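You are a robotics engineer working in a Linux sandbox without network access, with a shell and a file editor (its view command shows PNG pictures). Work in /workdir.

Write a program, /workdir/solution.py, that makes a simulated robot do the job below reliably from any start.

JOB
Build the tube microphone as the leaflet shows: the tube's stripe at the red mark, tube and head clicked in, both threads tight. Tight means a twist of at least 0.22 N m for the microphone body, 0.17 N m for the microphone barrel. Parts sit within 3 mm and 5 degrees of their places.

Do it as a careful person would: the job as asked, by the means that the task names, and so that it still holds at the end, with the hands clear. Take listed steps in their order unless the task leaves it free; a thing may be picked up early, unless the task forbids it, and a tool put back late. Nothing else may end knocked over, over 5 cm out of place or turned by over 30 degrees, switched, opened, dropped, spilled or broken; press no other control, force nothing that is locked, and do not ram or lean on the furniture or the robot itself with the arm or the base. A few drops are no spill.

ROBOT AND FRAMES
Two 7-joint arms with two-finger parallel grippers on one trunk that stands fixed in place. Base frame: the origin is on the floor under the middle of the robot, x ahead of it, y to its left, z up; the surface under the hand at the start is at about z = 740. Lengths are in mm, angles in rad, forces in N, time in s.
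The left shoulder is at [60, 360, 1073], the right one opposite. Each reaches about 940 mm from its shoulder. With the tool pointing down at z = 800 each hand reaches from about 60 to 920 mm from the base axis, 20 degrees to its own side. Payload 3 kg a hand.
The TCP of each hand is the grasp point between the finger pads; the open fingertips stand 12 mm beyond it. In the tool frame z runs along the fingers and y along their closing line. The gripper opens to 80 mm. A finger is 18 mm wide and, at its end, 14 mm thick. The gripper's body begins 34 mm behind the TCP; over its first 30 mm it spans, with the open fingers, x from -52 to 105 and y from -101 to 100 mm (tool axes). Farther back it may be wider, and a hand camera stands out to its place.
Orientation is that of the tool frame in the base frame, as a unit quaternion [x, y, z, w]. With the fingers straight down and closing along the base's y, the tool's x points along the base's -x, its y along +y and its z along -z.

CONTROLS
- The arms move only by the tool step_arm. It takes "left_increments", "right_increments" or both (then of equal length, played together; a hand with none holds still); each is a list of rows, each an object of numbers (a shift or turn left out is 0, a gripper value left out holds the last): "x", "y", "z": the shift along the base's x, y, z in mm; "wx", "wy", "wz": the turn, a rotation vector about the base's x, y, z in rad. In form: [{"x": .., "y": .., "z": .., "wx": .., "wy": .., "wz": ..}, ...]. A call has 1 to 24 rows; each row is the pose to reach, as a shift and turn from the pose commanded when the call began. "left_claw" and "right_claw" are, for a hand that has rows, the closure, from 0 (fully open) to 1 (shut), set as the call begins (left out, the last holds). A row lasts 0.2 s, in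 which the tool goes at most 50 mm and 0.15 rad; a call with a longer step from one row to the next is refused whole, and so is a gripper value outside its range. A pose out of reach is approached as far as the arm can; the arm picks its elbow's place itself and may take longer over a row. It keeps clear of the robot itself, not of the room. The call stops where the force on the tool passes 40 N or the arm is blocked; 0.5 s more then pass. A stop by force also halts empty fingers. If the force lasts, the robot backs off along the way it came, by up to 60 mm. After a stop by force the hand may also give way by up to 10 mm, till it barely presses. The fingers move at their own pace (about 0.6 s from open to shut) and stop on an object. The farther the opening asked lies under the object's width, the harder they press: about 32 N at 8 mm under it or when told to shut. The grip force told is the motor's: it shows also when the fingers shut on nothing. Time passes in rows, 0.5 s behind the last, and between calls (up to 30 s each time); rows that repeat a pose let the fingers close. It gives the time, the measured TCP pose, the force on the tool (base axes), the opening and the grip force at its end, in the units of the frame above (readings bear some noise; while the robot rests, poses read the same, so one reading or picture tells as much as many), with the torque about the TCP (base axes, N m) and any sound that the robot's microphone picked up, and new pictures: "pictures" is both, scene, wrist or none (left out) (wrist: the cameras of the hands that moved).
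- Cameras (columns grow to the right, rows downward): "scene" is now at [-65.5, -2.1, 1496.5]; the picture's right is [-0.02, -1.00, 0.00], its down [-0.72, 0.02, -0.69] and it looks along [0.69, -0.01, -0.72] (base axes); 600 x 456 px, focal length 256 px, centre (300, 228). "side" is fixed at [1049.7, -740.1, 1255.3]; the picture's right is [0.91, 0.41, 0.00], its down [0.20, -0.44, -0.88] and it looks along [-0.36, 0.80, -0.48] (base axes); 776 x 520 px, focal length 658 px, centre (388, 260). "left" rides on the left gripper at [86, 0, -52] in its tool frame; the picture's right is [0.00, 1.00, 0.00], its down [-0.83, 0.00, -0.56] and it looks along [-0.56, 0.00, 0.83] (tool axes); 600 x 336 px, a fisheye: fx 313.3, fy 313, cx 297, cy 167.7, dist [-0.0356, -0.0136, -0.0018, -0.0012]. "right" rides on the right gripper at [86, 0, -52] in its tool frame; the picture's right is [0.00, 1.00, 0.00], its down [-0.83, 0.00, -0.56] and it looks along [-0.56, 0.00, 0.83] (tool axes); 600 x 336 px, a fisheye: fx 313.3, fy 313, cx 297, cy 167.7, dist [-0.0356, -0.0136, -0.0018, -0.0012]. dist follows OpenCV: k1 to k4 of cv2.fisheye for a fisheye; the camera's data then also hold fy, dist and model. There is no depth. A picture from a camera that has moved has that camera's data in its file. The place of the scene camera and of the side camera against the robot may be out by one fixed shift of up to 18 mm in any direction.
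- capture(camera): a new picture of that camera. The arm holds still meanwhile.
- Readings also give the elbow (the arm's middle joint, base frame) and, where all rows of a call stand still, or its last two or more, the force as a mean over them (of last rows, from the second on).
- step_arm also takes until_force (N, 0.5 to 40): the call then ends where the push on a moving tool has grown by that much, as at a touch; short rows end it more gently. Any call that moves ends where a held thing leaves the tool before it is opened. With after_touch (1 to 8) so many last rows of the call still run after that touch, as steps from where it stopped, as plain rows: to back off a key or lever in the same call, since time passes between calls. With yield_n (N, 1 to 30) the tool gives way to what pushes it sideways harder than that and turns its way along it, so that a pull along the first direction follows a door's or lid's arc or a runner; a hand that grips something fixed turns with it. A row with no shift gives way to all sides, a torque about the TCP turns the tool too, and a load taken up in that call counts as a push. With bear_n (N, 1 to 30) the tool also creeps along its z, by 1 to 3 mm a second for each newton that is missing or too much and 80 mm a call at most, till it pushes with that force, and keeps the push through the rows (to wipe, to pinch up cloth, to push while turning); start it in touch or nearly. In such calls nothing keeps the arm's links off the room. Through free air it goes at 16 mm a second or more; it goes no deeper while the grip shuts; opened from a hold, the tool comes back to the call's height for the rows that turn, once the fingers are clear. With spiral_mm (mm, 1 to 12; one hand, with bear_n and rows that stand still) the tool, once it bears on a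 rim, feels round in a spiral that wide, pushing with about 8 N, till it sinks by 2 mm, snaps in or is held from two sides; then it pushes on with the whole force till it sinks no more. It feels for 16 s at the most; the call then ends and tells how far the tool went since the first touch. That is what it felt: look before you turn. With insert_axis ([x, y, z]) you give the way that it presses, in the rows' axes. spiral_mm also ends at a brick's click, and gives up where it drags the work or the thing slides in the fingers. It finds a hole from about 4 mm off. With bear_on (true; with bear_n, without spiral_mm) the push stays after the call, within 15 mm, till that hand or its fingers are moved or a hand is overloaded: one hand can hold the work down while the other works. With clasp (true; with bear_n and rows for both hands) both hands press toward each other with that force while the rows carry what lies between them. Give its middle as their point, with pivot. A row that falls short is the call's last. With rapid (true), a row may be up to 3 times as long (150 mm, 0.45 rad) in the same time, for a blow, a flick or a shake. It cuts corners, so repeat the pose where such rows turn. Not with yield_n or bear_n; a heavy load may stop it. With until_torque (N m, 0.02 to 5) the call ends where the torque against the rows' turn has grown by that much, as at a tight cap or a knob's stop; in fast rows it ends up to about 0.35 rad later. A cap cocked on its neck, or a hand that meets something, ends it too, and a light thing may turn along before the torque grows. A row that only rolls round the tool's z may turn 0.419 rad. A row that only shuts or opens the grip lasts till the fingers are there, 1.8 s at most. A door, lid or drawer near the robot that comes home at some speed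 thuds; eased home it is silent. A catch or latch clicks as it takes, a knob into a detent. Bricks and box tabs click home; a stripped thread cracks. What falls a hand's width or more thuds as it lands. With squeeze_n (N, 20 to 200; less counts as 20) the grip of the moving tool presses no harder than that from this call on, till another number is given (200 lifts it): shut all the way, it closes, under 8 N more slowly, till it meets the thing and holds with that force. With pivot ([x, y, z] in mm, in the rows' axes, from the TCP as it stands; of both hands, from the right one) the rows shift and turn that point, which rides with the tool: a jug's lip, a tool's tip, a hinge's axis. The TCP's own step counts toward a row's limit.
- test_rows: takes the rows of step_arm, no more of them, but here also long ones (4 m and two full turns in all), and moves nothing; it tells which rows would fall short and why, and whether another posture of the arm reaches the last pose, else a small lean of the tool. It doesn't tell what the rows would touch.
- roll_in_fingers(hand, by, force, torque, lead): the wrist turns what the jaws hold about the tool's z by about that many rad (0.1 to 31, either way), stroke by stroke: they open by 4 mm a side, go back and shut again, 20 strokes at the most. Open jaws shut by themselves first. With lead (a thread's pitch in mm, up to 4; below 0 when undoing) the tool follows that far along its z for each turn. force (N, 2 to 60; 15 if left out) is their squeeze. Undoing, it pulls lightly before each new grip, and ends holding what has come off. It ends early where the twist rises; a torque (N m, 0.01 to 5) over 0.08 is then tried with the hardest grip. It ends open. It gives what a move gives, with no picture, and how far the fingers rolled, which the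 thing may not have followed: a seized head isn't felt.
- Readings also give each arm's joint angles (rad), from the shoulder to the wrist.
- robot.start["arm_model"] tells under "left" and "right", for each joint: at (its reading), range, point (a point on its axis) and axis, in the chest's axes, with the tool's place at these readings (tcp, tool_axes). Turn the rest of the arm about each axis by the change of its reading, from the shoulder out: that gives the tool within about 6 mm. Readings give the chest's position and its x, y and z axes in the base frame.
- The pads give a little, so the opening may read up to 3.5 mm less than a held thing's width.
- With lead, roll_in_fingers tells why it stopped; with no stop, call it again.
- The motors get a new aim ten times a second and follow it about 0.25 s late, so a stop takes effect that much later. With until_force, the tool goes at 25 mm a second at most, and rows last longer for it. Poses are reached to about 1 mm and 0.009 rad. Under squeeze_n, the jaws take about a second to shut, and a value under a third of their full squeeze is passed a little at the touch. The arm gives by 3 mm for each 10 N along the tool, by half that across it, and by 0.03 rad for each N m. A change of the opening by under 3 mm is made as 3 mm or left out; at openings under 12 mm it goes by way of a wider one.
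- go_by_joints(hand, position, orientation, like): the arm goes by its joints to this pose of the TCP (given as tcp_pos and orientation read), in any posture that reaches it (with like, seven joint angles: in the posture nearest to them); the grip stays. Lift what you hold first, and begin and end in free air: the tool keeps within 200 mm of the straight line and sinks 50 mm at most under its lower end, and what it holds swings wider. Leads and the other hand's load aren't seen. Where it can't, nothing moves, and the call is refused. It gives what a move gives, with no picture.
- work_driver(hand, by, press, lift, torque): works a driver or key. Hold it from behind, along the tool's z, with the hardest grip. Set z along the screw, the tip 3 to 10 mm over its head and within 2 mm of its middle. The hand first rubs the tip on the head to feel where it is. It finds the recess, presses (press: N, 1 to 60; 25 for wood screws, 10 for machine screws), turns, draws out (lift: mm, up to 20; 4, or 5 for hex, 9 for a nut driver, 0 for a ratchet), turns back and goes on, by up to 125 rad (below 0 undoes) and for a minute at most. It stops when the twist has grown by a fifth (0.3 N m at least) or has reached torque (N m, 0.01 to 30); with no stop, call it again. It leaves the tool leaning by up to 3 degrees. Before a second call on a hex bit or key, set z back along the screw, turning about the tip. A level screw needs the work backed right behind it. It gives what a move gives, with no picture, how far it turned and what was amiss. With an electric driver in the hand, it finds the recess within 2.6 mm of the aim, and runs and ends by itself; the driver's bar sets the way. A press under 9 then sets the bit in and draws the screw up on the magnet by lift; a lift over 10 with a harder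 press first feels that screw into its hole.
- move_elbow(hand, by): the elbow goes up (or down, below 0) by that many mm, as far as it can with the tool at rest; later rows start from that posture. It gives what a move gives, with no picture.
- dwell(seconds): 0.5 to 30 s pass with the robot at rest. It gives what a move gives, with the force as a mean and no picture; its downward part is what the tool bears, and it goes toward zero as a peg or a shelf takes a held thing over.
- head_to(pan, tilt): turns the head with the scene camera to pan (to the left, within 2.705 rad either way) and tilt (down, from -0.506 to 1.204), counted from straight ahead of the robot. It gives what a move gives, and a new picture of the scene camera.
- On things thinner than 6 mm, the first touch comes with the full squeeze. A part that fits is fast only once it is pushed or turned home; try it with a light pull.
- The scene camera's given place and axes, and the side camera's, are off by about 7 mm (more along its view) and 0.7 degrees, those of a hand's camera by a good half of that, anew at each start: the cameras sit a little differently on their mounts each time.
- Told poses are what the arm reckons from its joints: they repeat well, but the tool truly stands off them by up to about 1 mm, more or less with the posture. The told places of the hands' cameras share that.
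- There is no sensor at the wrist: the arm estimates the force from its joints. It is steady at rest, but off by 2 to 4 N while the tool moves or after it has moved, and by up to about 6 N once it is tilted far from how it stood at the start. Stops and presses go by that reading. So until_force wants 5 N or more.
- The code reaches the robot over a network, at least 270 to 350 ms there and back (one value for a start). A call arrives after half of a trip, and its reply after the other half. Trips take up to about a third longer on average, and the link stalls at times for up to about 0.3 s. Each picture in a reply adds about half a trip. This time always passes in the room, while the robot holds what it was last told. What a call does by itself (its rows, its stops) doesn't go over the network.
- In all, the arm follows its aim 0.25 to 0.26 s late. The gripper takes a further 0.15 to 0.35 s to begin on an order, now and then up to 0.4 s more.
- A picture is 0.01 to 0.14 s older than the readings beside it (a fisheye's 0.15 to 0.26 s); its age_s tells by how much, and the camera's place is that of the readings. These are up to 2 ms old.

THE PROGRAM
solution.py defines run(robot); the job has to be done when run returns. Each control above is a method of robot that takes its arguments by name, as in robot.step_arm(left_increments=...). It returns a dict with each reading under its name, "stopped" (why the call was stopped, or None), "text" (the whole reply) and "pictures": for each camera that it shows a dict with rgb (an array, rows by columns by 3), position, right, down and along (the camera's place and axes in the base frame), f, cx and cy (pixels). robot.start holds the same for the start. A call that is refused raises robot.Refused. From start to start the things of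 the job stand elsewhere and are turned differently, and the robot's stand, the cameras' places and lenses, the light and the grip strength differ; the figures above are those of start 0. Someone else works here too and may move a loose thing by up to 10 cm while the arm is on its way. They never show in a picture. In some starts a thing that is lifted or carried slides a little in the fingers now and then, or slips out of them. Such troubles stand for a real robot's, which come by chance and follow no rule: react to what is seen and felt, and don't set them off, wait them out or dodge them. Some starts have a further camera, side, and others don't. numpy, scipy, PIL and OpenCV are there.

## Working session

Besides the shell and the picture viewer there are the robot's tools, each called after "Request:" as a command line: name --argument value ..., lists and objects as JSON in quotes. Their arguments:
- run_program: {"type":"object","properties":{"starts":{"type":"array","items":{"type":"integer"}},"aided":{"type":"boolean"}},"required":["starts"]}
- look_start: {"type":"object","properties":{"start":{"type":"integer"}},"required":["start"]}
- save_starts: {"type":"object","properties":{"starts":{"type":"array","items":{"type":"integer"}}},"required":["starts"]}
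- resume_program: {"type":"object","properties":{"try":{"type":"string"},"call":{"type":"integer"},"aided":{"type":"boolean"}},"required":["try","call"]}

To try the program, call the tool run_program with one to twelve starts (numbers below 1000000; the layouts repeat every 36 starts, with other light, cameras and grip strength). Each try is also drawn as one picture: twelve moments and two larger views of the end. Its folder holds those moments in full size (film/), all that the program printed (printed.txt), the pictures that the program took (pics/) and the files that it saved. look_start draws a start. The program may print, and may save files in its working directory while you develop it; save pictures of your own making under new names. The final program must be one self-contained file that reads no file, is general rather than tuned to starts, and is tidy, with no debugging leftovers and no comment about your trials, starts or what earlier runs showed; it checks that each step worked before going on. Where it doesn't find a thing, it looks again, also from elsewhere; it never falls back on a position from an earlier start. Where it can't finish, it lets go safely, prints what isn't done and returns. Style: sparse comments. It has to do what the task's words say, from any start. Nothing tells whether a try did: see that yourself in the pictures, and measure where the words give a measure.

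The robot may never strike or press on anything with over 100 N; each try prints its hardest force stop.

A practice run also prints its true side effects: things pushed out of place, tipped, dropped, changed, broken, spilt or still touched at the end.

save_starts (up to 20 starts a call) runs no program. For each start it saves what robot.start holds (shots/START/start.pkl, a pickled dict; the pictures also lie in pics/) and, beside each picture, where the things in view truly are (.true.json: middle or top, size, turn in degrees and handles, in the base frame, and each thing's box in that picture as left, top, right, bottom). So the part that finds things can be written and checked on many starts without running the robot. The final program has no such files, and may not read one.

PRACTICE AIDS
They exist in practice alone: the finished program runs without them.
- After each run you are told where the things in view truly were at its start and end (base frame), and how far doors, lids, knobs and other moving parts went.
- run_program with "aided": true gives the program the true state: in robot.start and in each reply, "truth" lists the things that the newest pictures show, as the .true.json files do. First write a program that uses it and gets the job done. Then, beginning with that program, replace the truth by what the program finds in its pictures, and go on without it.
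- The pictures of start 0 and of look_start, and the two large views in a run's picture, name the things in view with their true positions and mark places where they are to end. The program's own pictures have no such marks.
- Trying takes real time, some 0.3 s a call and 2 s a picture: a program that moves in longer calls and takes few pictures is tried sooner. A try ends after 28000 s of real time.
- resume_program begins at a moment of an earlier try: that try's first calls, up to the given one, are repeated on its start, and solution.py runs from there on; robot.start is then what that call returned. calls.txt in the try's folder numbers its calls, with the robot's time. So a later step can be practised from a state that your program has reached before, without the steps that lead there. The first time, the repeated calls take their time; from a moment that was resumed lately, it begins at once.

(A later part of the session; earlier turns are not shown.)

```bash
cd /workdir/dev; cat i_hands.py
```

```text
# ---------------------------------------------------------------- taking and passing parts

# Height of the grasp point on a part, and the width there: from its top end, and from its side.
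END_GRIP = {"washer": (14.5, 43), "body": (20, 52), "tube": (38, 27), "ring": (14, 39), "barrel": (76, 52),
            "head": (1, 50), "shield": (212, 10)}
SIDE_GRIP = {"tube": (8, 33), "barrel": (26, 52), "head": (-32, 23), "shield": (104, 12.6)}
SPARE_GRIPS = {"tube": ((8, 33), (28, 27), (40, 27)), "barrel": ((20, 52), (50, 52), (72, 52)),
               "body": ((8, 52), (20, 52), (42, 40))}
THREADS = ("body", "barrel")
PLAY = 16
HELD = (2, 2, 2, 1e-4, 0.05, 1e-4)  # a part's freedom in the fingers, as the other hand's camera sees it
# How parts may shift in the fingers: they slide down, and the head's ball also rolls.
SLIDES = {name: [shift(z=z) for z in (6, 11, 16, 21)] for name in ("body", "barrel", "shield")}
SLIDES["head"] = [shift(x, 0, z) @ spin(Y, swing) for x in range(-14, 15, 7) for z in range(-14, 15, 7) for swing in (-0.16, 0, 0.16)]
END_FOR_END = shift(z=88) @ spin(X, np.pi)  # lays the barrel's mouth on its shoulder
ROLLS = np.array([spin(Z, yaw) for yaw in YAWS])
Grasp = namedtuple("Grasp", "pose width cost")
Choice = namedtuple("Choice", "hand grasp opening posture")


def end_grasps(name, leans=(0,)):
    height, width = END_GRIP[name]
    return [Grasp(grasp(height + min(8 * abs(lean), 3) * (height < 15), yaw, lean), width, 1.5 * abs(lean))
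            for yaw in (YAWS[6::12] if name == "shield" else YAWS) for lean in {*leans, *np.negative(leans)}]


def side_grasps(name, leans=(0, -0.15, 0.15, 0.3, 0.5)):
    height, width = SIDE_GRIP[name]
    yaws, backs = (YAWS[::12], (6, 9)) if name == "shield" else (YAWS, (0, 5))
    return [Grasp(grasp(height, yaw, -np.pi / 2 - lean) @ shift(z=-back), width, abs(lean) + back / 10)
            for yaw in yaws for lean in leans for back in backs]


def any_grasps(name, T):
    """Grasps that will do to bring a part to a better place, or to turn it over."""
    leans, tilt = np.arange(-9, 10) / 8, between(T[:3, 2], Z)
    over = lambda height, yaws, rolls, width: [
        Grasp(inv(T) @ shift(*put(T, height * Z)) @ grasp(0, yaw, lean) @ spin(X, roll), width, abs(lean))
        for yaw in yaws for lean in leans[1::2] for roll in rolls]
    if name == "head":
        return over(0, YAWS, (-0.25, 0, 0.25), 50)
    if name not in SPARE_GRIPS:
        return end_grasps(name, leans[1::2])
    grasps = [Grasp(grasp(height, yaw, flip * tilt + lean) @ shift(z=-3), width, abs(lean))
              for height, width in SPARE_GRIPS[name] for yaw in YAWS for lean in leans
              for flip in ((1,) if abs(T[2, 2]) > 0.9 else (-1, 1))]
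    if name == "tube":
        grasps += over(22, bearing(T[:, 2]) + np.array([-0.5, 0.5]) * np.pi, (0,), 71)
    return grasps


def from_above(tool, steep):
    return tool[2, 2] < -steep and abs(tool[2, 1]) < 0.55


def laid_down(name, G, width):
    """The most usual way in which a part held at G can be put on the table, and its rank. None if there is none."""
    balls = hand_balls(min(width + PLAY, 80))
    for rank, rest in enumerate(RESTS[name]):
        rests = rest @ (ROLLS if name in ROUND else ROLLS[::12])
        tools = rests @ G
        free = (tools[:, 2, :3] @ balls[:, :3].T + tools[:, 2, 3:] - balls[:, 3]).min(1) > 0
        if free.any():
            return rests[free][tools[free, 2, 2].argmin()], rank
    return None, None


def held_in(view, name, grip):
    return fit(SHAPES[name], view.holder @ grip, [view], HELD, view.holder)


def seek_held(view, name, holder, grip, freedom):
    """Fits a held part. Where the fit is poor, the part is sought as far as it may have slid."""
    T, share = fit(SHAPES[name], holder @ grip, [view], freedom, holder)
    if share > 0.55 or name not in SLIDES:
        return T, share
    freedom = (3, freedom[1], 3, 1e-4, 0.08, 1e-4) if name == "head" else freedom
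    far = max((fit(SHAPES[name], holder @ slide @ grip, [view], freedom, holder) for slide in SLIDES[name]), key=second)
    return far if far[1] > share + 0.16 else (T, share)


def swing_in(views, name, grip):
    """The angle by which a part has plainly swung between the fingers, or 0."""
    share = lambda swing: np.mean([held_in(view, name, spin(Y, swing) @ grip)[1] for view in views])
    kept = share(0)
    if kept > 0.6:
        return 0
    return max([(0, kept + 0.12), *((swing, share(swing)) for swing in np.arange(-5, 6) / 5)], key=second)[0]


class Hands(Scout):
    makeshift = False  # whether the held part has to be set down and taken anew

    def choose(self, name, grasps, hands=HANDS, play=PLAY, steep=0.6):
        """The hand that can best take a part, with its best grasp, or None."""
        T, options = self.things[name], []
        for width in {g.width for g in grasps}:
            closed, opening = hand_balls(width + 4), min(width + play, 80)
            fit_for = [g for g in grasps if g.width == width and from_above(T @ g.pose, steep)
                       and (SHAPES[name].distance(put(g.pose, closed[:, :3])) > closed[:, 3]).all()]
            for hand in hands if fit_for else ():
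                paths = [[*backed(T @ g.pose, 80, 40, 15, 0), moved(T @ g.pose, 25 * Z)] for g in fit_for]
                scores, postures = self.plan(hand, paths, opening, skip=(OTHER[hand], name))
                options += [(score - g.cost - 2 * abs((T @ g.pose)[2, 1]), Choice(hand, g, opening, q))
                            for score, g, q in zip(scores, fit_for, postures) if score > -np.inf]
        return max(options, key=lambda option: option[0])[1] if options else None

    def best_grasp(self, name, users):
        """A grasp that gets the part by its top end into one of these hands, at once or by passing it."""
        givers = [OTHER[hand] for hand in users]
        if self.things[name][2, 2] < 0.9:
            return name in SIDE_GRIP and self.choose(name, side_grasps(name), givers)
        return (self.choose(name, end_grasps(name), users)
                or name not in THREADS and self.choose(name, end_grasps(name, (0.15, 0.3, 0.45)), users)
                or name == "shield" and self.choose(name, side_grasps(name, (-0.3, -0.4, -0.5)), givers, steep=0))

    def spare_grasp(self, name, below=np.inf):
        """A grasp from which the part can be set down elsewhere, on a rest ranked below this."""
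        T, ranked, steep = self.things[name], {}, 0.35 + 0.25 * self.caution
        if name == "shield" and T[2, 2] > 0.9:
            return self.choose(name, end_grasps(name, (0, 0.3)))
        for g in any_grasps(name, T) if name in ROUND else side_grasps(name):
            rest, rank = laid_down(name, g.pose, g.width) if from_above(T @ g.pose, steep) else (None, None)
            if rest is not None and rank < below:
                ranked.setdefault(rank, []).append(g._replace(cost=g.cost + 1 + (rest @ g.pose)[2, 2]))
        choices = (self.choose(name, ranked[rank], play=play, steep=steep) for rank in sorted(ranked) for play in (PLAY, 8))
        return next(filter(None, choices), None)

    def sight(self, hand, name):
        """Looks at a thing close up. Tells whether it is there."""
        view, T = self.look(hand), self.things[name]
        if name == "foot":
            self.sight_work(view)
            return True
        if T[2, 2] > 0.9 and (name == "shield" or T[2, 3] > TABLE + 10):
            return self.note(name, *fit(SHAPES[name], T, [view], STANDING, others=self.known(name, "rack")), 0.3)
        return self.spot(name, view)

    def close_in(self, hand, name, G, width, T):
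        """Feels its way to the grasp G on a part at T, and shuts the fingers. Draws back if that fails."""
        opening = self.opening(hand)
        self.glide(hand, T @ G @ shift(z=-25))
        self.step(hand, T @ G, 25, until_force=12)
        if gap(self.at[hand], T @ G) < 4:
            self.jaws(hand, max(width - (5.5 if name == "ring" else 12), 0))
        if not width - min(8, width / 2) < self.opening(hand) < width + 5.5 or self.slack(hand):
            self.makeshift = True
            self.jaws(hand, opening)
            self.glide(hand, T @ G @ shift(z=-80))
            raise Trouble(f"the fingers didn't get hold of the {name}")
        self.held[hand], self.widths[hand] = (name, inv(G)), self.opening(hand)

    def pick(self, name, choice):
        """Grips a part, unless a close look shows that the grasp won't do."""
        hand, G, planned = choice.hand, choice.grasp.pose, self.things[name]
        self.park(OTHER[hand])
        self.jaws(hand, choice.opening)
        self.travel(hand, choice.posture)
        for distance in (80, 40):
            if not self.sight(hand, name):
                raise Trouble(f"the {name} isn't where it was")
            T = rolled_like(self.things[name], planned) if name in ROUND else self.things[name]
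            path = backed(T @ G, distance, 40, 15, 0)
            if (gap(T, planned) > 15 or between(T[:3, 2], planned[:3, 2]) > 0.3
                    or self.plan(hand, [path], choice.opening, from_here=True, skip=(name,))[0][0] == -np.inf):
                return False
            self.glide(hand, path[0])
            self.glide(hand, path[1])
            planned = T
        self.close_in(hand, name, G, choice.grasp.width, T)
        del self.things[name]
        return True

    def check_load(self, hand):
        """A picture of the held part, which also tells how far that has slid in the fingers."""
        view, (name, grip) = self.look(hand), self.held[hand]
        T, share = seek_held(view, name, view.tool, grip, (3, 0.2, 3, 1e-4, 1e-4, 1e-4))
        if share > 0.35 and name != "ring":  # the ring is squeezed out of its shape
            self.held[hand] = name, inv(view.tool) @ T
        return view

    def open_up(self, hand):
        name, grip = self.held.pop(hand)
        self.things[name] = self.at[hand] @ grip
        self.jaws(hand, min(self.widths[hand] + PLAY, 80))

    def let_go(self, hand, back=60):
        if hand in self.held:
            self.open_up(hand)
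        self.glide(hand, self.at[hand] @ shift(z=-back))

    def free_spots(self):
        """Places on the mat, the roomiest and nearest to the middle first."""
        spots = lattice(range(440, 821, 30), range(-330, 331, 30), (TABLE + 20,), 0)[:, :3]
        room = np.minimum(self.room(spots), self.room(spots + 80 * Z))
        merit = np.minimum(room, 130) - 0.15 * np.linalg.norm(spots[:, :2] - (600, 0), axis=1)
        return [shift(*spots[k, :2], TABLE) for k in np.argsort(-merit) if room[k] > 55]

    def put_down(self, hand, users=None):
        """Sets the held part down, where it can be taken well for these hands."""
        self.check_load(hand)
        name, grip = self.held[hand]
        rest, rank = laid_down(name, inv(grip) @ shift(z=-2), self.widths[hand])
        for spot in self.free_spots()[:40] if rest is not None else ():
            places = spot @ ROLLS @ rest
            paths = [[moved(T, 65 * Z), *backed(T, 0, 60)] for T in places @ inv(grip)]
            scores, postures = self.plan(hand, paths, self.widths[hand] + PLAY, (name, grip), floor=TABLE - 2, skip=(OTHER[hand],))
            for k in np.argsort(-scores)[:min(4, (scores > -np.inf).sum())]:
                self.things[name] = places[k]
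                handy = not users or self.best_grasp(name, users) or rank and self.spare_grasp(name, rank)
                del self.things[name]
                if handy:
                    self.park(OTHER[hand])
                    self.travel(hand, postures[k])
                    for force in (6, 18):  # a part that hangs askew touches early, and is pressed flat
                        if gap(self.at[hand], paths[k][1]) > 6:
                            self.step(hand, moved(paths[k][1], -3 * Z), 18, until_force=force)
                    self.let_go(hand)
                    self.things[name] = places[k]
                    return
        raise Trouble(f"there is no room to set the {name} down")

    def meet(self, holder, own, theirs, opening):
        """Slants the held part between the hands, and brings the other one before the grasp `theirs`."""
        other = OTHER[holder]
        name, grip = self.held[holder]
        grip = rolled_like(grip, inv(own))
        self.held[holder] = name, grip
        side = self.arms[holder if own[2, 2] < -0.7 else other].side
        sites = np.array([shift(x, y, z) @ spin(Z, yaw + side * np.pi / 2) @ spin(Y, np.pi / 4) @ shift(z=-END_GRIP[name][0])
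                          for x in range(450, 751, 60) for y in range(-200, 201, 100) for z in (860, 900, 950, 1000)
                          for yaw in (-0.5, 0, 0.5)])
        sweep = circle(110, END_GRIP[name][0] + 55, 20)[0]
        sites = sites[[self.room(put(T, sweep)).min() > 40 for T in sites]]
        holding, first = self.plan(holder, [backed(T @ inv(grip), 0, 50, 100) for T in sites], 60, (name, grip), skip=(other,))
        coming, _ = self.plan(other, [backed(T @ theirs, 80, 40, 0) for T in sites], opening, skip=(holder,))
        merit = holding + coming - sites[:, 2, 3] / 150
        for k in np.argsort(-merit)[:min(12, (merit > -np.inf).sum())]:
            if self.plan(other, [backed(sites[k] @ theirs, 80, 40, 0)], opening, partner=first[k], skip=(name,))[0][0] > -np.inf:
                self.park(other)
                self.travel(holder, first[k])
                self.jaws(other, opening)
                self.check_load(holder)
                self.go(other, [backed(self.at[holder] @ self.held[holder][1] @ theirs, 80, 40, 0)], skip=(name,))
                return
        raise Trouble(f"there is no room for both hands at the {name}")

    def watch(self, holder):
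        """The other hand's picture of the held part."""
        view = self.look(OTHER[holder])
        view.holder = self.at[holder]
        view.blockers.append((view.holder, hand_solid(self.opening(holder))))
        return view

    def face(self, holder):
        """Brings the other hand before the free end of the held part. Gives its grasp and width there."""
        name, grip = self.held[holder]
        end = grasp(END_GRIP[name][0], np.pi if name in ROUND else np.pi / 2), END_GRIP[name][1]
        side = side_grasps(name)[0][:2]
        own, theirs = (end, side) if grip[2, 2] < -0.7 else (side, end)
        self.meet(holder, own[0], theirs[0], theirs[1] + PLAY)
        return theirs

    def hand_over(self, giver):
        """Passes a part that is held from its side to the other hand's grip on its top end, or the other way."""
        taker, name = OTHER[giver], self.held[giver][0]
        G, width = self.face(giver)
        for _ in range(2):
            view, grip = self.watch(giver), self.held[giver][1]
            T, share = seek_held(view, name, view.holder, grip, HELD)
            if name == "barrel" and held_in(view, name, grip @ END_FOR_END)[1] > share + 0.12:
                self.held[giver], self.makeshift = (name, grip @ END_FOR_END), True
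                raise Trouble("the barrel is the wrong way round")
            self.glide(taker, T @ G @ shift(z=-50))
        self.close_in(taker, name, G, width, T)
        del self.held[giver]
        self.jaws(giver, 80)
        self.glide(giver, self.at[giver] @ shift(z=-80))

    def pushes(self, name, way):
        """Paths on which the shut fingers come down just behind a part, and push it this way."""
        T, balls = self.things[name], hand_balls(0)
        for x, y, yaw, lean, roll in self.random.uniform(-1, 1, (200, 5)) * (8, 8, np.pi, 0.4, 0.3):
            tool = shift(*put(T, BULK[name][:, :3]).mean(0)[:2] + (x, y), TABLE + 18) @ grasp(0, yaw, lean) @ spin(X, roll)
            while (SHAPES[name].distance(put(inv(T) @ tool, balls[:, :3])) - balls[:, 3]).min() < 5:
                tool = moved(tool, -4 * way)
            yield [*backed(tool, 80, 0), moved(tool, 30 * way), *backed(moved(tool, 60 * way), 0, 80)]

    def push_clear(self, name):
        """Pushes a part that no grasp fits to where one does, or else towards more room."""
        T, paths, gains = self.things[name], [], []
        for way in ROLLS[:, :3, 0] if name in ROUND else ():
            rooms = [self.room(put(T, BULK[name][:, :3]) + length * way, name).min() for length in range(0, 61, 10)]
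            if min(rooms) > min(rooms[0] - 1, 8):
                self.things[name] = moved(T, 45 * way)
                handy = bool(self.spare_grasp(name))
                self.things[name] = T
                if handy or min(rooms[-1], 60) > rooms[0] + 5:
                    paths += self.pushes(name, way)
                    gains += [3 * handy + min(rooms[-1], 90) / 30 - 3 * path[0][2, 2] for path in paths[len(gains):]]
        rates = {hand: (self.plan(hand, paths, 0, skip=(OTHER[hand], name))[0] + gains).max() for hand in HANDS if paths}
        hand, rate = max(rates.items(), key=second, default=(None, -np.inf))
        if rate == -np.inf:
            raise Trouble(f"no hand can take the {name}")
        self.park(OTHER[hand])
        self.jaws(hand, 0)
        _, begin, _, end, _ = paths[self.go(hand, paths, -np.array(gains), skip=(name,))]
        self.glide(hand, begin @ shift(z=-30))
        if not self.step(hand, begin, 25, until_force=8):
            self.step(hand, end, 20, until_force=10)
        self.things[name] = moved(self.things[name], 0.7 * (self.at[hand] - begin)[:3, 3] * (1, 1, 0))
        self.let_go(hand, 80)
        self.jaws(hand, 80)
        self.spot(name, self.look(hand))

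    def take(self, name, users):
        """Gets a part by its top end into one of these hands, and tells which."""
        for _ in range(14):
            hand = next(iter(self.held), None)
            if hand and self.makeshift:
                self.empty(users)
            elif hand and self.held[hand][1][2, 2] > -0.7:
                self.hand_over(hand)
            elif hand:
                return hand
            elif name not in self.things:
                raise Trouble(f"the {name} isn't to be seen")
            else:
                best = not self.perched(name, self.things[name]) and self.best_grasp(name, users)
                choice, self.makeshift = best or self.spare_grasp(name), not best
                if not choice and self.caution > 0:
                    self.caution -= 0.5
                elif not choice:
                    self.push_clear(name)
                elif self.pick(name, choice):
                    self.glide(choice.hand, moved(self.at[choice.hand], 25 * Z), 60)
        raise Trouble(f"no hand can take the {name}")

    def empty(self, users=None):
        """Sets down what is held."""
        for hand, (name, grip) in list(self.held.items()):
            if laid_down(name, inv(grip) @ shift(z=-2), self.widths[hand])[0] is None and name in SIDE_GRIP:
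                self.hand_over(hand)
            self.put_down(next(iter(self.held)), users)
```

```bash
cd /workdir/dev; cat j_site.py; cat z_debug.py
```

```text
# ---------------------------------------------------------------- choosing where to build

# What each part sits on, where, and how far above that it enters.
SEATS = {"washer": ("foot", STUD, 25), "body": ("foot", STUD @ shift(z=14), 11), "tube": ("body", shift(z=48), 14),
         "ring": ("tube", shift(z=16), 42), "barrel": ("body", shift(z=26), 80), "head": ("barrel", shift(z=140.4), 10),
         "shield": ("foot", SLOT @ shift(z=-18), 18)}
SOLE = lattice(np.linspace(-85, 85, 9), np.linspace(-55, 55, 6), (8,), 0)[:, :3]
MAT = Box((330, 900), (-380, 380), (0, 2 * TABLE))


def soles(poses):
    return SOLE @ poses[:, :3, :3].mT + poses[:, None, :3, 3]


def foot_grasps(handle, height, width, closing):
    return [Grasp(handle @ grasp(height + 5 * abs(lean), closing + flip, lean), width, 1.5 * abs(lean))
            for flip in (0, np.pi) for lean in (0, -0.25, 0.25, -0.5, 0.5)]


def swivel(x, angle):
    return shift(x) @ spin(Z, angle) @ shift(-x)


# The heavy foot slips unless it is dragged along the fingers' closing line: lengthwise, or sideways, which swivels it.
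Drag = namedtuple("Drag", "grasps stride cost")
DRAGS = [*(Drag(foot_grasps(SLOT, -4, 26, 0), swivel(-72, angle), 0.2) for angle in (-0.15, 0.15)),
         *(Drag(foot_grasps(SLOT, -4, 18, np.pi / 2), shift(length), 0.2) for length in (-18, 18)),
         *(Drag(foot_grasps(STUD, 14, 10, 0), swivel(122, angle), 0.35) for angle in (-0.12, 0.12)),
         Drag(foot_grasps(STUD, 14, 10, np.pi / 2), shift(-18), 0.3)]
Leg = namedtuple("Leg", "drag way")
LIFT = 3  # keeps the foot's edge from digging in


class Planner(Hands):
    def seat(self, name):
        base, offset, _ = SEATS[name]
        return self.things[base] @ offset

    def users(self, name, least=0.5, judge=np.min):
        """The hands that reach the seat of this part well enough, judged over all the ways they may be turned."""
        def rate(hand, base, yaws, heights):
            paths = [[self.things["foot"] @ base @ grasp(height, yaw) for height in heights] for yaw in yaws]
            return self.plan(hand, paths, 80, skip=(OTHER[hand], "foot", name, *LOOSE))[0]

        if name == "shield":
            return [hand for hand in HANDS if rate(hand, SLOT, YAWS[6::12], (260, 195)).max() > least + 0.5]
        return [hand for hand in HANDS if judge(rate(hand, STUD, YAWS[::2], (245, 120, 15))) > least]

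    def beyond(self, hand, points):
        return np.clip(np.hypot(*(points - self.arms[hand].shoulder).T[:2]) - 740, 0, 60)

    def detours(self, foot):
        """How many parts would have to be moved before they can be used, with the foot at this pose."""
        kept, self.things = self.things, {**self.things, "foot": foot}
        users = self.users("body", 1)
        setters = users and self.users("shield", 1)
        if setters:
            shield = self.best_grasp("shield", setters)
            count = int(shield.grasp.width == SIDE_GRIP["shield"][1]) if shield else 3
            for name in SEATS:
                if name in LOOSE and name in kept and not self.best_grasp(name, users):
                    count += 4 if gap(kept[name], foot) < 250 and not self.spare_grasp(name) else 1
                self.things[name] = self.seat(name)
        else:  # of no use, but nearer is a step on the way
            count = 20 + min(self.beyond(hand, (foot @ STUD)[:3, 3]) for hand in HANDS) / 20
        self.things = kept
        return count

    def foot_way(self, start, drag, strides=12):
        """The poses that a drag takes the foot through, as far as it stays on the mat and clear of everything."""
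        way = start @ np.array([np.linalg.matrix_power(drag.stride, k) for k in range(strides + 1)])
        points = soles(way)
        rooms = np.min([-MAT.distance(points), *(shape.distance(put(inv(T), points)) for T, shape in self.known("foot"))], axis=-1)
        clear = rooms > np.minimum(rooms[:, :1] - 1, 4 + 10 * self.caution)
        return way[np.logical_and.accumulate(clear.all(0))]

    def foot_legs(self, start):
        ways = [Leg(drag, self.foot_way(start, drag)) for drag in DRAGS]
        return [Leg(drag, way[:end + 1]) for drag, way in ways for end in range(1, len(way))]

    def foot_grasp(self, drag, way):
        options, opening = [], drag.grasps[0].width + PLAY
        paths = [[*backed(way[0] @ g.pose, 80, 0), *way[2::2] @ g.pose, *backed(way[-1] @ g.pose, 0, 60)] for g in drag.grasps]
        for hand in HANDS:
            scores, postures = self.plan(hand, paths, opening, skip=(OTHER[hand], "foot"))
            options += [(Choice(hand, g, opening, q), score - g.cost)
                        for score, g, q in zip(scores, drag.grasps, postures) if score > -np.inf]
        return max(options, key=second)[0] if options else None

    def foot_courses(self):
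        """Courses of one or two legs that end at different sites, the likeliest first, each with its cost."""
        firsts = [leg for leg in self.foot_legs(self.things["foot"]) if self.foot_grasp(*leg)]
        courses = [[leg] for leg in firsts] + [[leg, then] for leg in firsts for then in self.foot_legs(leg.way[-1])]
        if not courses:
            return
        costs = np.array([sum(drag.cost + 0.01 * len(way) for drag, way in course) for course in courses])
        sites = np.array([course[-1].way[-1] for course in courses])
        studs, slots = (sites @ STUD)[:, :3, 3], (sites @ SLOT)[:, :3, 3]
        merit = (np.minimum(self.room(soles(sites), "foot").min(1), 40) + 0.6 * np.minimum(self.room(studs, "foot"), 150)
                 - sum(self.beyond(hand, studs) for hand in HANDS)
                 - self.beyond("left" if self.things["rack"][1, 3] > 0 else "right", slots))
        for thrift in (20, 60, 150) * 12:
            k = np.argmax(merit - thrift * costs)
            apart = np.linalg.norm(sites[:, :3, 3] - sites[k, :3, 3], axis=1) + 40 * (1 - sites[:, :3, 0] @ sites[k, :3, 0])
            if merit[k] > -np.inf and self.foot_grasp(*courses[k][-1]):
                merit[apart < 25] = -np.inf
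                yield courses[k], costs[k]
            else:
                merit[apart < 10] = -np.inf

    def foot_course(self):
        """The legs that bring the foot to a better site, if there is one."""
        self.caution = 1.0
        needed = sum(name in self.things and not self.best_grasp(name, HANDS) for name in LOOSE)
        least, best = self.detours(self.things["foot"]), []
        for caution, enough in ((1.0, needed), (0.5, needed + 3)):
            self.caution = caution
            for course, cost in self.foot_courses() if least > enough else ():
                cost += self.detours(course[-1].way[-1]) if cost + needed < least else np.inf
                if cost < least:
                    least, best = cost, course
        return best

    def drag_foot(self, drag, strides):
        self.caution = 0.3  # less than the course was planned with
        choice = self.foot_grasp(drag, self.foot_way(self.things["foot"], drag, strides))
        if not choice or not self.pick("foot", choice):
            return False
        hand, G = choice.hand, choice.grasp.pose
        self.things["foot"] = self.at[hand] @ inv(G)
        try:
            for T in self.foot_way(self.things["foot"], drag, strides):
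                stopped = self.step(hand, moved(T @ G, LIFT * Z), 40)
                self.things["foot"] = level(self.at[hand] @ inv(G))
                if stopped:
                    raise Trouble(stopped)
        finally:
            self.held.pop(hand, None)
            self.jaws(hand, choice.opening)
            self.let_go(hand)
        self.sight_work(self.look(hand), pivot=shift(*G[:3, 3]), doubt=0.5)
        return True

    def place_foot(self):
        """Brings the foot to where the hands can build on it."""
        for _ in range(5):
            course = self.foot_course()
            if not course:
                return
            self.empty()
            all(self.drag_foot(drag, len(way) - 1) for drag, way in course)


# ================================================================ DEBUG (dev only)
import pickle, time, re, copy
np.set_printoptions(precision=2, suppress=True, linewidth=200)
DBG = dict(n=0, views=[], log=None, truth={}, t0=time.time())
def dlog(*a):
    if DBG['log'] is None: DBG['log'] = open('log.txt', 'w')
    print(f"[{DBG['n']}]", *a, file=DBG['log'], flush=True)
_call = Rig.call
def _dcall(self, control, **k):
    try: r = _call(self, control, **k)
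    except Refusal as e:
        dlog('REFUSED', e, k.get('hand'), np.array(k.get('like', 0)), 'from', self.joints(k.get('hand', 'left'))); DBG['refused'] = DBG.get('refused', 0) + 1; raise
    DBG['n'] += 1
    hand = k.get('hand') or k.get('camera') or ('left' if 'left_increments' in k else 'right')
    opts = {a: (round(b, 2) if isinstance(b, float) else b) for a, b in k.items() if not a.endswith('increments') and a not in ('position', 'like', 'orientation', 'hand', 'camera') and (a, b) != ('squeeze_n', 200)}
    rows = k.get(hand + '_increments')
    way = np.array([rows[-1].get(c, 0) for c in ('x', 'y', 'z', 'wx', 'wy', 'wz')]) if rows else ''
    extra = [l for l in r['text'].split('\n') if not re.match(r'(left_|right_|time_s|chest|head pan)', l)] if control != 'capture' else []
    g = self.reading
    if not DBG.get('quiet') or r['stopped']: dlog(f"t{g['time_s']:.0f}", control, hand, way, opts, '->', np.array(g[hand + '_tcp_pos']), 'F', np.array(g[hand + '_ft_force']), 'M', np.array(g[hand + '_moment']), 'w', g[hand + '_grip_width'], g[hand + '_finger_force'], re.sub(r"\w+ joints allow[^]]*]|the commanded pose.*|stops so far: \d+, the hardest at \d+ N", '', ' '.join(extra)))
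    for t in r.get('truth', ()):
        DBG['truth'][t['name']] = t
    return r
Rig.call = _dcall
_look = Rig.look
def _dlook(self, hand):
    v = _look(self, hand)
    v.n, v.fits = DBG['n'], []
    DBG['views'].append(dict(n=v.n, hand=hand, picture=v.picture, mount=v.mount, opening=v.opening, cast=v.cast, fits=v.fits,
                             things=dict(self.things), held=dict(self.held), at=dict(self.at), truth=dict(DBG['truth'])))
    return v
Rig.look = _dlook
_fit = fit
def fit(shape, T, views, freedom, frame=None, others=()):
    R, share = _fit(shape, T, views, freedom, frame, others)
    axes = np.eye(3) if frame is None else frame[:3, :3]
    if len(views) == 1 and hasattr(views[0], 'fits'):
        name = next((n for n, s in SHAPES.items() if s is shape), 'group')
        v = views[0]
        v.fits.append((name, R, share, v.project(put(R, visible_outline(v, shape, R, others)[0])), __import__('sys')._getframe(1).f_code.co_name))
        if v.fits[-1][-1] != 'settle' and __import__('sys')._getframe(3).f_code.co_name != '<lambda>' and (v.fits[-1][-1] != '<lambda>' or freedom[4] + freedom[5] < 0.05):
            dlog('   fit', name, v.fits[-1][-1], f'{share:.2f}', 'at', R[:3, 3], 'moved', (R[:3, 3] - T[:3, 3]) @ axes, np.degrees(rotvec(R[:3, :3] @ T[:3, :3].T) @ axes))
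    return R, share
def _wrap(cls, name, show=lambda self, r, a: ''):
    f = getattr(cls, name)
    def g(self, *a, **k):
        r = f(self, *a, **k)
        dlog('  ', name, *[x for x in a if isinstance(x, str)], show(self, r, a))
        return r
    setattr(cls, name, g)
_P = lambda T: f"{T[:3, 3]} hd {np.degrees(bearing(T[:, 2 if T[2, 2] < .99 else 0])):.0f} tilt {np.degrees(np.arccos(np.clip(T[2, 2], -1, 1))):.0f}"
_wrap(Search, 'best', lambda s, r, a: f'{s.name} q {r[1]:.2f} {_P(r[0])}')
_wrap(Scout, 'spot', lambda s, r, a: f'{r} {_P(s.things[a[0]])}')
_wrap(Hands, 'choose', lambda s, r, a: r and f'{r.hand} w{r.grasp.width} cost {r.grasp.cost:.2f}')
_stripe = stripe_in
def stripe_in(p, f):
    r = _stripe(p, f); dlog('   stripe', np.degrees(r[0]).round(1), round(r[1], 2), [(round(np.degrees(a)), round(float(b), 2)) for a, b in (peak(x.filled(0)) for x in p)]); return r
_swing = swing_in
def swing_in(views, name, *a):
    r = _swing(views, name, *a); r and dlog('   swing_in', name, r); return r
def TR(name):
    t = DBG['truth'].get({'foot':'microphone foot','washer':'shock washer','ring':'tube damper ring','body':'microphone body','tube':'microphone tube','barrel':'microphone barrel','head':'capsule head','shield':'pop shield'}[name])
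    return t and f"TRUE {name} {t['centre']} yaw {t['yaw']} tilt {t['tilt']} z {t['foot_top_z']}"
def checkpoint(job, tag):
    dlog('CHECKPOINT', tag)
    pickle.dump({k: v for k, v in job.__dict__.items() if k not in ('robot', 'reading', 'fences')} | dict(n=DBG['n'], fence_ends=[b.ends for b in job.fences], reading={k: v for k, v in job.reading.items() if k != 'pictures'}, arms=None, model={k: job.reading.get(k) for k in ('arm_model', 'chest position')}), open(f'cp_{DBG["n"]}_{tag}.pkl', 'wb'))
def restore(robot, cls, blob):
    import base64
    st = pickle.loads(base64.b64decode(blob))
    robot.start.update({k: v for k, v in st['model'].items() if k not in robot.start})
    cls.camera_ahead = lambda s, h: 0
    job = cls(robot); DBG['n'] = st.pop('n')
    job.fences = [Box(*e) for e in st.pop('fence_ends')]
    for k in ('arms', 'model', 'reading'): st.pop(k)
    job.__dict__.update(st)
    return job
def dump():
    for d in DBG['views']:
        d['picture'] = dict(d['picture'])
        d['picture']['rgb'] = cv2.imencode('.png', d['picture']['rgb'])[1]
    pickle.dump(DBG['views'], open('views.pkl', 'wb'))
    print('calls', DBG['n'], 'real', round(time.time() - DBG['t0']))

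_wrap(Builder, 'height', lambda s, r, a: f'{s.held[a[0]][0]} {r:.1f}')
_wrap(Builder, 'stands_at', lambda s, r, a: f'{r:.1f} {TR(a[0])}')
_wrap(Planner, 'foot_course', lambda s, r, a: f'{_P(s.things["foot"])} -> ' + str([([d is drag for d in DRAGS].index(True), len(way) - 1, _P(way[-1])) for drag, way in r]))
_wrap(Hands, 'push_clear'); _wrap(Hands, 'put_down'); _wrap(Hands, 'hand_over')
_tw = Builder.twist
def _twist(self, hand):
    DBG['quiet'] = True; r = _tw(self, hand); DBG['quiet'] = False; DBG.setdefault('tw', []).append(r); return r
Builder.twist = _twist
_wrap(Builder, 'tighten', lambda s, r, a: f"{r} {DBG.pop('tw')}")
_persist = Builder.persist
def _dpersist(self, name, *a):
    checkpoint(self, name); r = _persist(self, name, *a); dlog('DONE', name, r, TR(name)); return r
_wrap(Scout, 'sight_work', lambda s, r, a: f"{_P(s.things['foot'])} {TR('foot')}")
_wrap(Hands, 'check_load', lambda s, r, a: f"{s.held[a[0]][0]} at {inv(s.held[a[0]][1])[:3, 3]} z {s.held[a[0]][1][:3, 2]} {TR(s.held[a[0]][0])}")
_wrap(Builder, 'pluck_ring', lambda s, r, a: r)
Builder.persist = _dpersist
_print = print
def print(*a, **k):
    e = __import__('sys').exception()
    if 'file' not in k and e and not isinstance(e, Trouble): a += (__import__('traceback').format_exc(),)
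    if 'file' not in k: dlog('PRINT', *a); _print(f"[{DBG['n']}]", *a)
    else: _print(*a, **k)
```

```bash
cd /workdir/dev; cat k_build.py
```

```text
# ---------------------------------------------------------------- building

# How far above its seat a part may stand once it has entered, before it is pushed or screwed home.
ENTERED = {"washer": 4, "body": 8.5, "tube": 6.5, "ring": 9, "barrel": 9, "head": 8, "shield": 4}
CLICKS = ("tube", "head")
# Where the fingertips can press on a part: its top, and their opening.
TOPS = {"washer": (14, 20), "tube": (58, 0), "ring": (12, 31), "head": (24.6, 0), "shield": (220, 0)}
RING_DROP = 30  # pinched, the ring is oval and would jam on the glass; let go this high, it slides down by itself
TWIST = {"body": 0.35, "barrel": 0.27}
DEGREES = np.radians(np.arange(360))
AROUND = np.c_[np.cos(DEGREES), np.sin(DEGREES), 0 * DEGREES]


def peak(profile):
    """Angle and height of the highest narrow peak in a profile round a circle."""
    best = sum(np.roll(profile, k) for k in range(-3, 4)).argmax()
    near = np.arange(-12, 13)
    values = np.roll(profile, -best)[near]
    weights = np.maximum(values - values.max() / 2, 1e-9)
    return np.radians(best + weights @ near / weights.sum()), values.max()


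def wall(view, T, radius, low, high):
    """Pixels round a cylinder's wall, by degree and height, and how squarely each degree faces the camera."""
    points = put(T, radius * AROUND[:, None] + np.linspace(low, high, 11)[:, None] * Z)
    return view.project(points), (unit(view.eye - points[:, 5]) * (AROUND @ T[:3, :3].T)).sum(1)


def ring_at(view, T):
    view.cast = light_at(view, T[:3, 3])
    pixels, facing = wall(view, T, 19.5, 2, 10)
    return sample(likeness(view, "red"), pixels[facing > facing.max() - 0.3]).mean() > 0.38


def base_profile(view, T):
    """Paleness round the tube's base, masked where it is turned away, and the degree that faces the camera."""
    pixels, facing = wall(view, T, 16.4, 3, 13)
    pale = np.percentile(sample(view.logs, pixels)[..., 1:].mean(-1), 25, axis=1)
    return np.ma.array(pale - np.median(pale[facing > 0.4]), mask=facing <= 0.4), facing.argmax()


def stripe_in(profiles, fronts):
    """The stripe is a narrow pale band that turns with the tube, while glints stay put. Its two edges place it."""
    profiles = np.ma.array(profiles)
    smooth = np.mean([np.roll(profiles.data, k, 1) for k in range(-2, 3)], axis=0)
    bands = np.ma.array(smooth - (np.roll(smooth, 12, 1) + np.roll(smooth, -12, 1)) / 2, mask=profiles.mask)
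    glints = np.ma.median(np.ma.array([np.roll(band, -front) for band, front in zip(bands, fronts)]), 0)
    turning = (bands - np.ma.array([np.roll(glints, front) for front in fronts])).mean(0).filled(0)
    near, pale = abs(wrap(DEGREES - DEGREES[turning.argmax()])) < 0.15, np.ma.exp(profiles)
    rise = (np.roll(pale, -1, 1) - np.roll(pale, 1, 1)).filled(0).sum(0)
    return peak((np.roll(rise, 6) - np.roll(rise, -6)) * near)[0], turning.max()


class Builder(Planner):
    def set_on(self, hand):
        """Lines the held part up over its seat, and lowers it till it has entered."""
        name, grip = self.held[hand]
        entry = SEATS[name][2]
        yaws = {"tube": (0,), "shield": (0, np.pi)}.get(name, YAWS)
        goal = lambda yaw, lift: moved(self.seat(name) @ spin(Z, yaw) @ inv(self.held[hand][1]), lift * Z)
        self.park(OTHER[hand])
        paths = [[goal(yaw, lift) for lift in (entry + 30, entry, 0)] for yaw in yaws]
        scores, postures = self.plan(hand, paths, self.widths[hand] + PLAY, skip=(name,))
        if scores.max() == -np.inf:
            raise Trouble(f"the {hand} arm can't set the {name} on")
        best = np.argmax(scores - (name in THREADS) * 0.1 * abs(postures[:, 6] - self.arms[hand].middle))
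        yaw = yaws[best]
        self.travel(hand, postures[best])
        for lift in (entry + 12, entry + 5, entry + 5):
            view = self.check_load(hand)
            self.sight_work(view, [(view.tool @ self.held[hand][1], SHAPES[name])])
            self.glide(hand, goal(yaw, lift), 40)
        self.step(hand, goal(yaw, RING_DROP if name == "ring" else -2), 15, until_force=7)
        highest = RING_DROP + 4 if name == "ring" else ENTERED[name]
        if name != "ring":
            self.feel_in(hand, goal(yaw, -2), highest)
        if self.height(hand) > highest or name == "barrel" and not self.snapped:
            self.glide(hand, goal(yaw, entry + 20), 30)
            raise Trouble(f"the {name} doesn't go on")

    def feel_in(self, hand, goal, highest):
        """Goes on with a part that has touched early: straight down if it only grazed, else round its rim."""
        for _ in range(2):
            if self.height(hand) > highest:
                self.step(hand, goal, 8, until_force=10)
        if self.height(hand) > highest:
            self.step(hand, self.at[hand], rest=2, bear_n=10, spiral_mm=3, insert_axis=[0, 0, -1])

    def height(self, hand):
        """How far the held part is above its seat."""
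        name, grip = self.held[hand]
        return (self.told(hand) @ grip)[2, 3] - self.seat(name)[2, 3]

    def click_in(self, hand, name):
        for force, speed in ((24, 4), (31, 4), (37, 4), (40, 15)):
            if not self.snapped:
                self.step(hand, moved(self.at[hand], -(ENTERED[name] + 0.3 * force) * Z), speed, until_force=force)
        if not self.snapped:
            self.glide(hand, moved(self.at[hand], 35 * Z), 30)
            raise Trouble(f"the {name} doesn't click in")

    def tamp(self, name):
        """Presses a part that has entered home with the fingertips. Tells which hand did it."""
        top, opening = TOPS[name]
        goal = lambda yaw, lift: self.seat(name) @ grasp(top + 12 + lift, yaw)
        paths = [[goal(yaw, lift) for lift in (ENTERED[name] + 50, 3)] for yaw in YAWS]
        hand = max(self.empty_hands(), key=lambda hand: self.plan(hand, paths, opening, skip=(OTHER[hand], name))[0].max())
        self.park(OTHER[hand])
        self.jaws(hand, opening)
        yaw = YAWS[self.go(hand, paths, skip=(name,))]
        self.sight_work(self.look(hand))
        self.glide(hand, goal(yaw, ENTERED[name] + 8))
        self.step(hand, goal(yaw, -5), 15, until_force=10)
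        if name in CLICKS:
            self.click_in(hand, name)
        self.glide(hand, goal(yaw, 50))
        self.jaws(hand, 80)
        return hand

    def twist(self, hand):
        """Turns the tool on a little, and gives the torque about it."""
        self.step(hand, self.at[hand] @ spin(Z, 0.028), rest=1)
        return self.reading[f"{hand}_moment"][2]

    def tighten(self, hand, squeeze):
        """Tells whether a twist well over the one asked for was reached. Single readings are too noisy for that."""
        arm = self.arms[hand]
        back = min(arm.side * (self.joints(hand)[6] - arm.middle) + 1.2, 0)
        self.glide(hand, rolled_like(shift(*self.at[hand][:3, 3]) @ DOWN, self.at[hand]) @ spin(Z, back))
        idle, twists = np.mean([self.twist(hand) for _ in range(5)]), [0] * 6
        self.jaws(hand, 0, squeeze)
        tight = False
        while not tight and len(twists) < 30:
            twists.append(self.twist(hand) - idle)
            tight = min(twists[-2:]) > 0.5 or np.mean(twists[-3:]) > 0.43 or np.mean(twists[-6:]) > 0.36
        self.jaws(hand, self.widths[hand] + PLAY)
        return tight

    def screw_on(self, hand):
        name, grip = self.held.pop(hand)
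        self.things[name] = rolled_like(self.seat(name), self.at[hand] @ grip)
        for turns, squeeze in ((2.5, 25), (2.5, 25), (1, 32), (1, 200), (1, 25)):  # a harder grip shakes the reading
            stopped = self.call("roll_in_fingers", hand=hand, by=2 * np.pi * turns, force=15, torque=TWIST[name], lead=1.5)["stopped"]
            self.at[hand] = self.told(hand)
            if (stopped or turns == 1) and self.tighten(hand, squeeze):
                return
        self.let_go(hand)
        raise Trouble(f"the {name} doesn't get tight")

    def roll_range(self, hand):
        """The least and the greatest angle that the wrist has room to roll to."""
        arm, q = self.arms[hand], self.joints(hand)
        Q = line(np.r_[q[:6], arm.low[6] + 0.15], np.r_[q[:6], arm.high[6] - 0.15], 0.1)
        blocked = Q[self.clearance(hand, Q, self.opening(hand), self.held[hand]) < 0, 6]
        return max(blocked[blocked < q[6]] + 0.1, default=Q[0, 6]), min(blocked[blocked > q[6]] - 0.1, default=Q[-1, 6])

    def inspect(self, hand):
        """Turns the held part before the other hand's camera, to learn its tilt and where the tube's stripe is."""
        if gap(*self.at.values()) > 200:
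            self.face(hand)
        else:
            self.check_load(hand)
        (name, grip), now = self.held[hand], self.joints(hand)[6]
        near, far = sorted(self.roll_range(hand), key=lambda end: abs(end - now))
        views = []
        for roll in np.linspace(near, far, 9) if name == "tube" else [np.clip(far, now - np.pi / 2, now + np.pi / 2)]:
            self.swing(hand, np.r_[self.joints(hand)[:6], roll])
            views.append(self.watch(hand))
        swing = swing_in(views[::2], name, grip)
        poses = [held_in(view, name, spin(Y, swing) @ grip)[0] for view in views]
        tilts = [rotvec((inv(view.holder) @ T @ inv(grip))[:3, :3])[1] for view, T in zip(views, poses)]
        grip = spin(Y, np.average(tilts, weights=[(view.holder[:3, 1] @ view.tool[:3, 2]) ** 2 for view in views])) @ grip
        self.held[hand] = name, grip
        if swing:
            self.makeshift = True
            raise Trouble(f"the {name} has swung in the fingers")
        if name == "tube":
            angle, strength = stripe_in(*zip(*map(base_profile, views, poses)))
            if strength < 0.42:
                raise Trouble("the tube's stripe isn't to be seen")
            self.held[hand] = name, grip @ spin(Z, angle)

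    def find_mark(self, view):
        """Sets the built body's x through its red mark."""
        T, others = self.things["body"], self.known("body")
        T, _ = fit(SHAPES["body"], T, [view], (2, 2, 1, 1e-4, 1e-4, 1e-4), others=others)
        points = put(T, AROUND[:, None] * np.linspace(13, 18, 6)[:, None] + MARK_TOP * Z)
        redness = (sample(view.logs, view.project(points)) @ (1, -1, 0)).mean(1)
        angle, strength = peak(redness - np.median(redness))
        if strength < 0.2:
            raise Trouble("the body's red mark isn't to be seen")
        self.things["body"], _ = fit(SHAPES["body"], T @ spin(Z, angle), [view], (1, 1, 0.5, 1e-4, 1e-4, 0.03),
                                     others=others)

    def stands_at(self, name, view):
        """How far above its seat the picture shows a part that isn't held; infinite if it hasn't entered."""
        self.sight_work(view)
        seat = rolled_like(self.seat(name), self.things.get(name, UPRIGHT)) if name in ROUND else self.seat(name)
        T, share = max((fit(SHAPES[name], moved(seat, lift * Z), [view], (1, 1, 1.5, 0.01, 0.01, 1e-4), others=self.known(name))
                        for lift in range(0, int(ENTERED[name]) + 1, 4)), key=second)
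        height = T[2, 3] - seat[2, 3]
        there = height > -4 and (name != "ring" or ring_at(view, T))
        return height if there and self.note(name, T, share, 0.52 if name in THREADS else 0.38) else np.inf

    def fit_new(self, name):
        """Brings a part from the table to its seat. Tells which hand did it."""
        users = self.users(name) or self.users(name, 0, np.max)
        if not users:
            raise FootMoved("the foot is out of reach")
        hand = self.take(name, users)
        if name in SIDE_GRIP and name in ROUND:
            self.inspect(hand)
        self.set_on(hand)
        if name in THREADS:
            self.screw_on(hand)
        elif name in CLICKS:
            self.click_in(hand, name)
        elif name != "ring":
            self.step(hand, moved(self.at[hand], -8 * Z), 8, until_force=10)
        self.let_go(hand)
        return hand

    def fit_again(self, name):
        """Drives home a part that has entered its seat. Tells which hand did it."""
        if name not in THREADS:
            return self.tamp(name)
        choice = self.best_grasp(name, HANDS)
        if not choice or not self.pick(name, choice):
            raise Trouble(f"no hand can take hold of the {name} again")
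        self.screw_on(choice.hand)
        self.let_go(choice.hand)
        return choice.hand

    def add(self, name):
        """Takes one step of the leaflet, from wherever the part is by now."""
        if name == "barrel" and not self.snapped:  # the tube was heard to come out
            self.empty()
            self.tamp("tube")
        entered = name in self.things and gap(self.things[name], self.seat(name)) < ENTERED[name]
        view = self.look(self.fit_again(name) if entered else self.fit_new(name))
        if self.stands_at(name, view) > (ENTERED[name] if entered else 4.5):  # driven home twice, touch outweighs sight
            raise Trouble(f"the {name} doesn't sit in its place")
        if name == "body":
            self.find_mark(view)
        if name == "barrel":
            self.snapped = False  # from here on the sounds are the head's
        if name == "shield" and not self.snapped:
            self.tamp("head")
        self.built.append(name)

    def find_work(self, *others):
        last = self.things["foot"]
        on_foot = {part: inv(last) @ self.things[part] for part in self.built}
        self.find(["foot", *others])
        foot = self.things.setdefault("foot", last)
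        self.things.update({part: foot @ T for part, T in on_foot.items()})

    def on_seat(self, name):
        view = self.peer(put(self.seat(name), END_GRIP[name][0] * Z), 70)
        return self.stands_at(name, view) < np.inf

    def pluck_ring(self):
        """Feels for a ring that is cocked on the tube's top, and lifts it off. Tells whether it was there."""
        hand, (height, width) = self.users("ring", 0, np.max)[0], END_GRIP["ring"]
        places = lambda: moved(self.seat("ring"), (RING_DROP - 4) * Z) @ ROLLS
        self.things.pop("ring", None)
        self.park(OTHER[hand])
        self.jaws(hand, 60)
        best = self.go(hand, [backed(T @ grasp(height), 70, 0) for T in places()])
        self.sight_work(self.look(hand))
        try:
            self.close_in(hand, "ring", grasp(height), width, places()[best])
        except Trouble:
            return False
        self.makeshift = True
        self.glide(hand, moved(self.at[hand], 45 * Z), 20)
        return True

    def regroup(self, name, doubt_foot):
        """Finds out where things are after a step that failed."""
        last = [*self.at.values(), *([self.things[name]] if name in self.things else [])]
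        by_seat = name in SEATS and min(np.hypot(*(T - self.seat(name))[:2, 3]) for T in last) < 40
        for hand in self.empty_hands():
            path = backed(self.at[hand], 0, 50)
            if self.at[hand][2, 3] < TABLE + 150 and self.plan(hand, [path[1:]], self.opening(hand), from_here=True)[0][0] > -np.inf:
                self.glide(hand, path[1])
            if self.held:
                self.park(hand)
        if name == "foot":
            return self.find_work(*LOOSE)
        if doubt_foot:
            self.find_work()
            if name == "washer":
                self.place_foot()
        if self.held or by_seat and (self.on_seat(name) or name == "ring" and self.pluck_ring()):
            return
        self.find(["rack", "shield"] if name == "shield" else [part for part in LOOSE if part not in self.built])
        if "tube" not in self.built:
            self.study_tube()
        if name not in self.things and not by_seat and not self.on_seat(name) and name == "ring":
            self.pluck_ring()

    def persist(self, name, action, attempts):
        """Repeats a step till it has worked. Tells whether it has."""
        trouble = None
        for attempt in range(attempts):
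            self.caution, self.whim = 1.0, 0.3 if trouble else 0.0
            self.makeshift |= attempt % 3 == 2
            try:
                if trouble:
                    self.regroup(name, isinstance(trouble, FootMoved) or attempt == 3)
                action()
                return True
            except SETBACKS as caught:
                trouble = caught
                print(f"Trouble with the {name}: {trouble}.")
        return False

    def build(self):
        self.survey()
        self.persist("foot", self.place_foot, 4)
        for name in SEATS:
            if not self.persist(name, lambda: self.add(name), 8):
                raise Trouble(f"the {name} couldn't be put in place")

    def unload(self):
        """Lowers a part that is still held till it touches, right where it is."""
        for hand in list(self.held):
            self.step(hand, moved(self.at[hand], (TABLE - self.at[hand][2, 3]) * Z), 25, until_force=8)
            self.let_go(hand)

    def withdraw(self):
        for hand in HANDS:
            self.park(hand)


def run(robot):
    job = Builder(robot)
    for action in (job.build, job.empty, job.unload, job.withdraw):
        try:
            action()
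        except SETBACKS as trouble:
            print(f"Stopped: {trouble}.")
    missing = [name for name in SEATS if name not in job.built]
    print(f"Not fitted: {', '.join(missing)}." if missing else "The microphone is built.")
```

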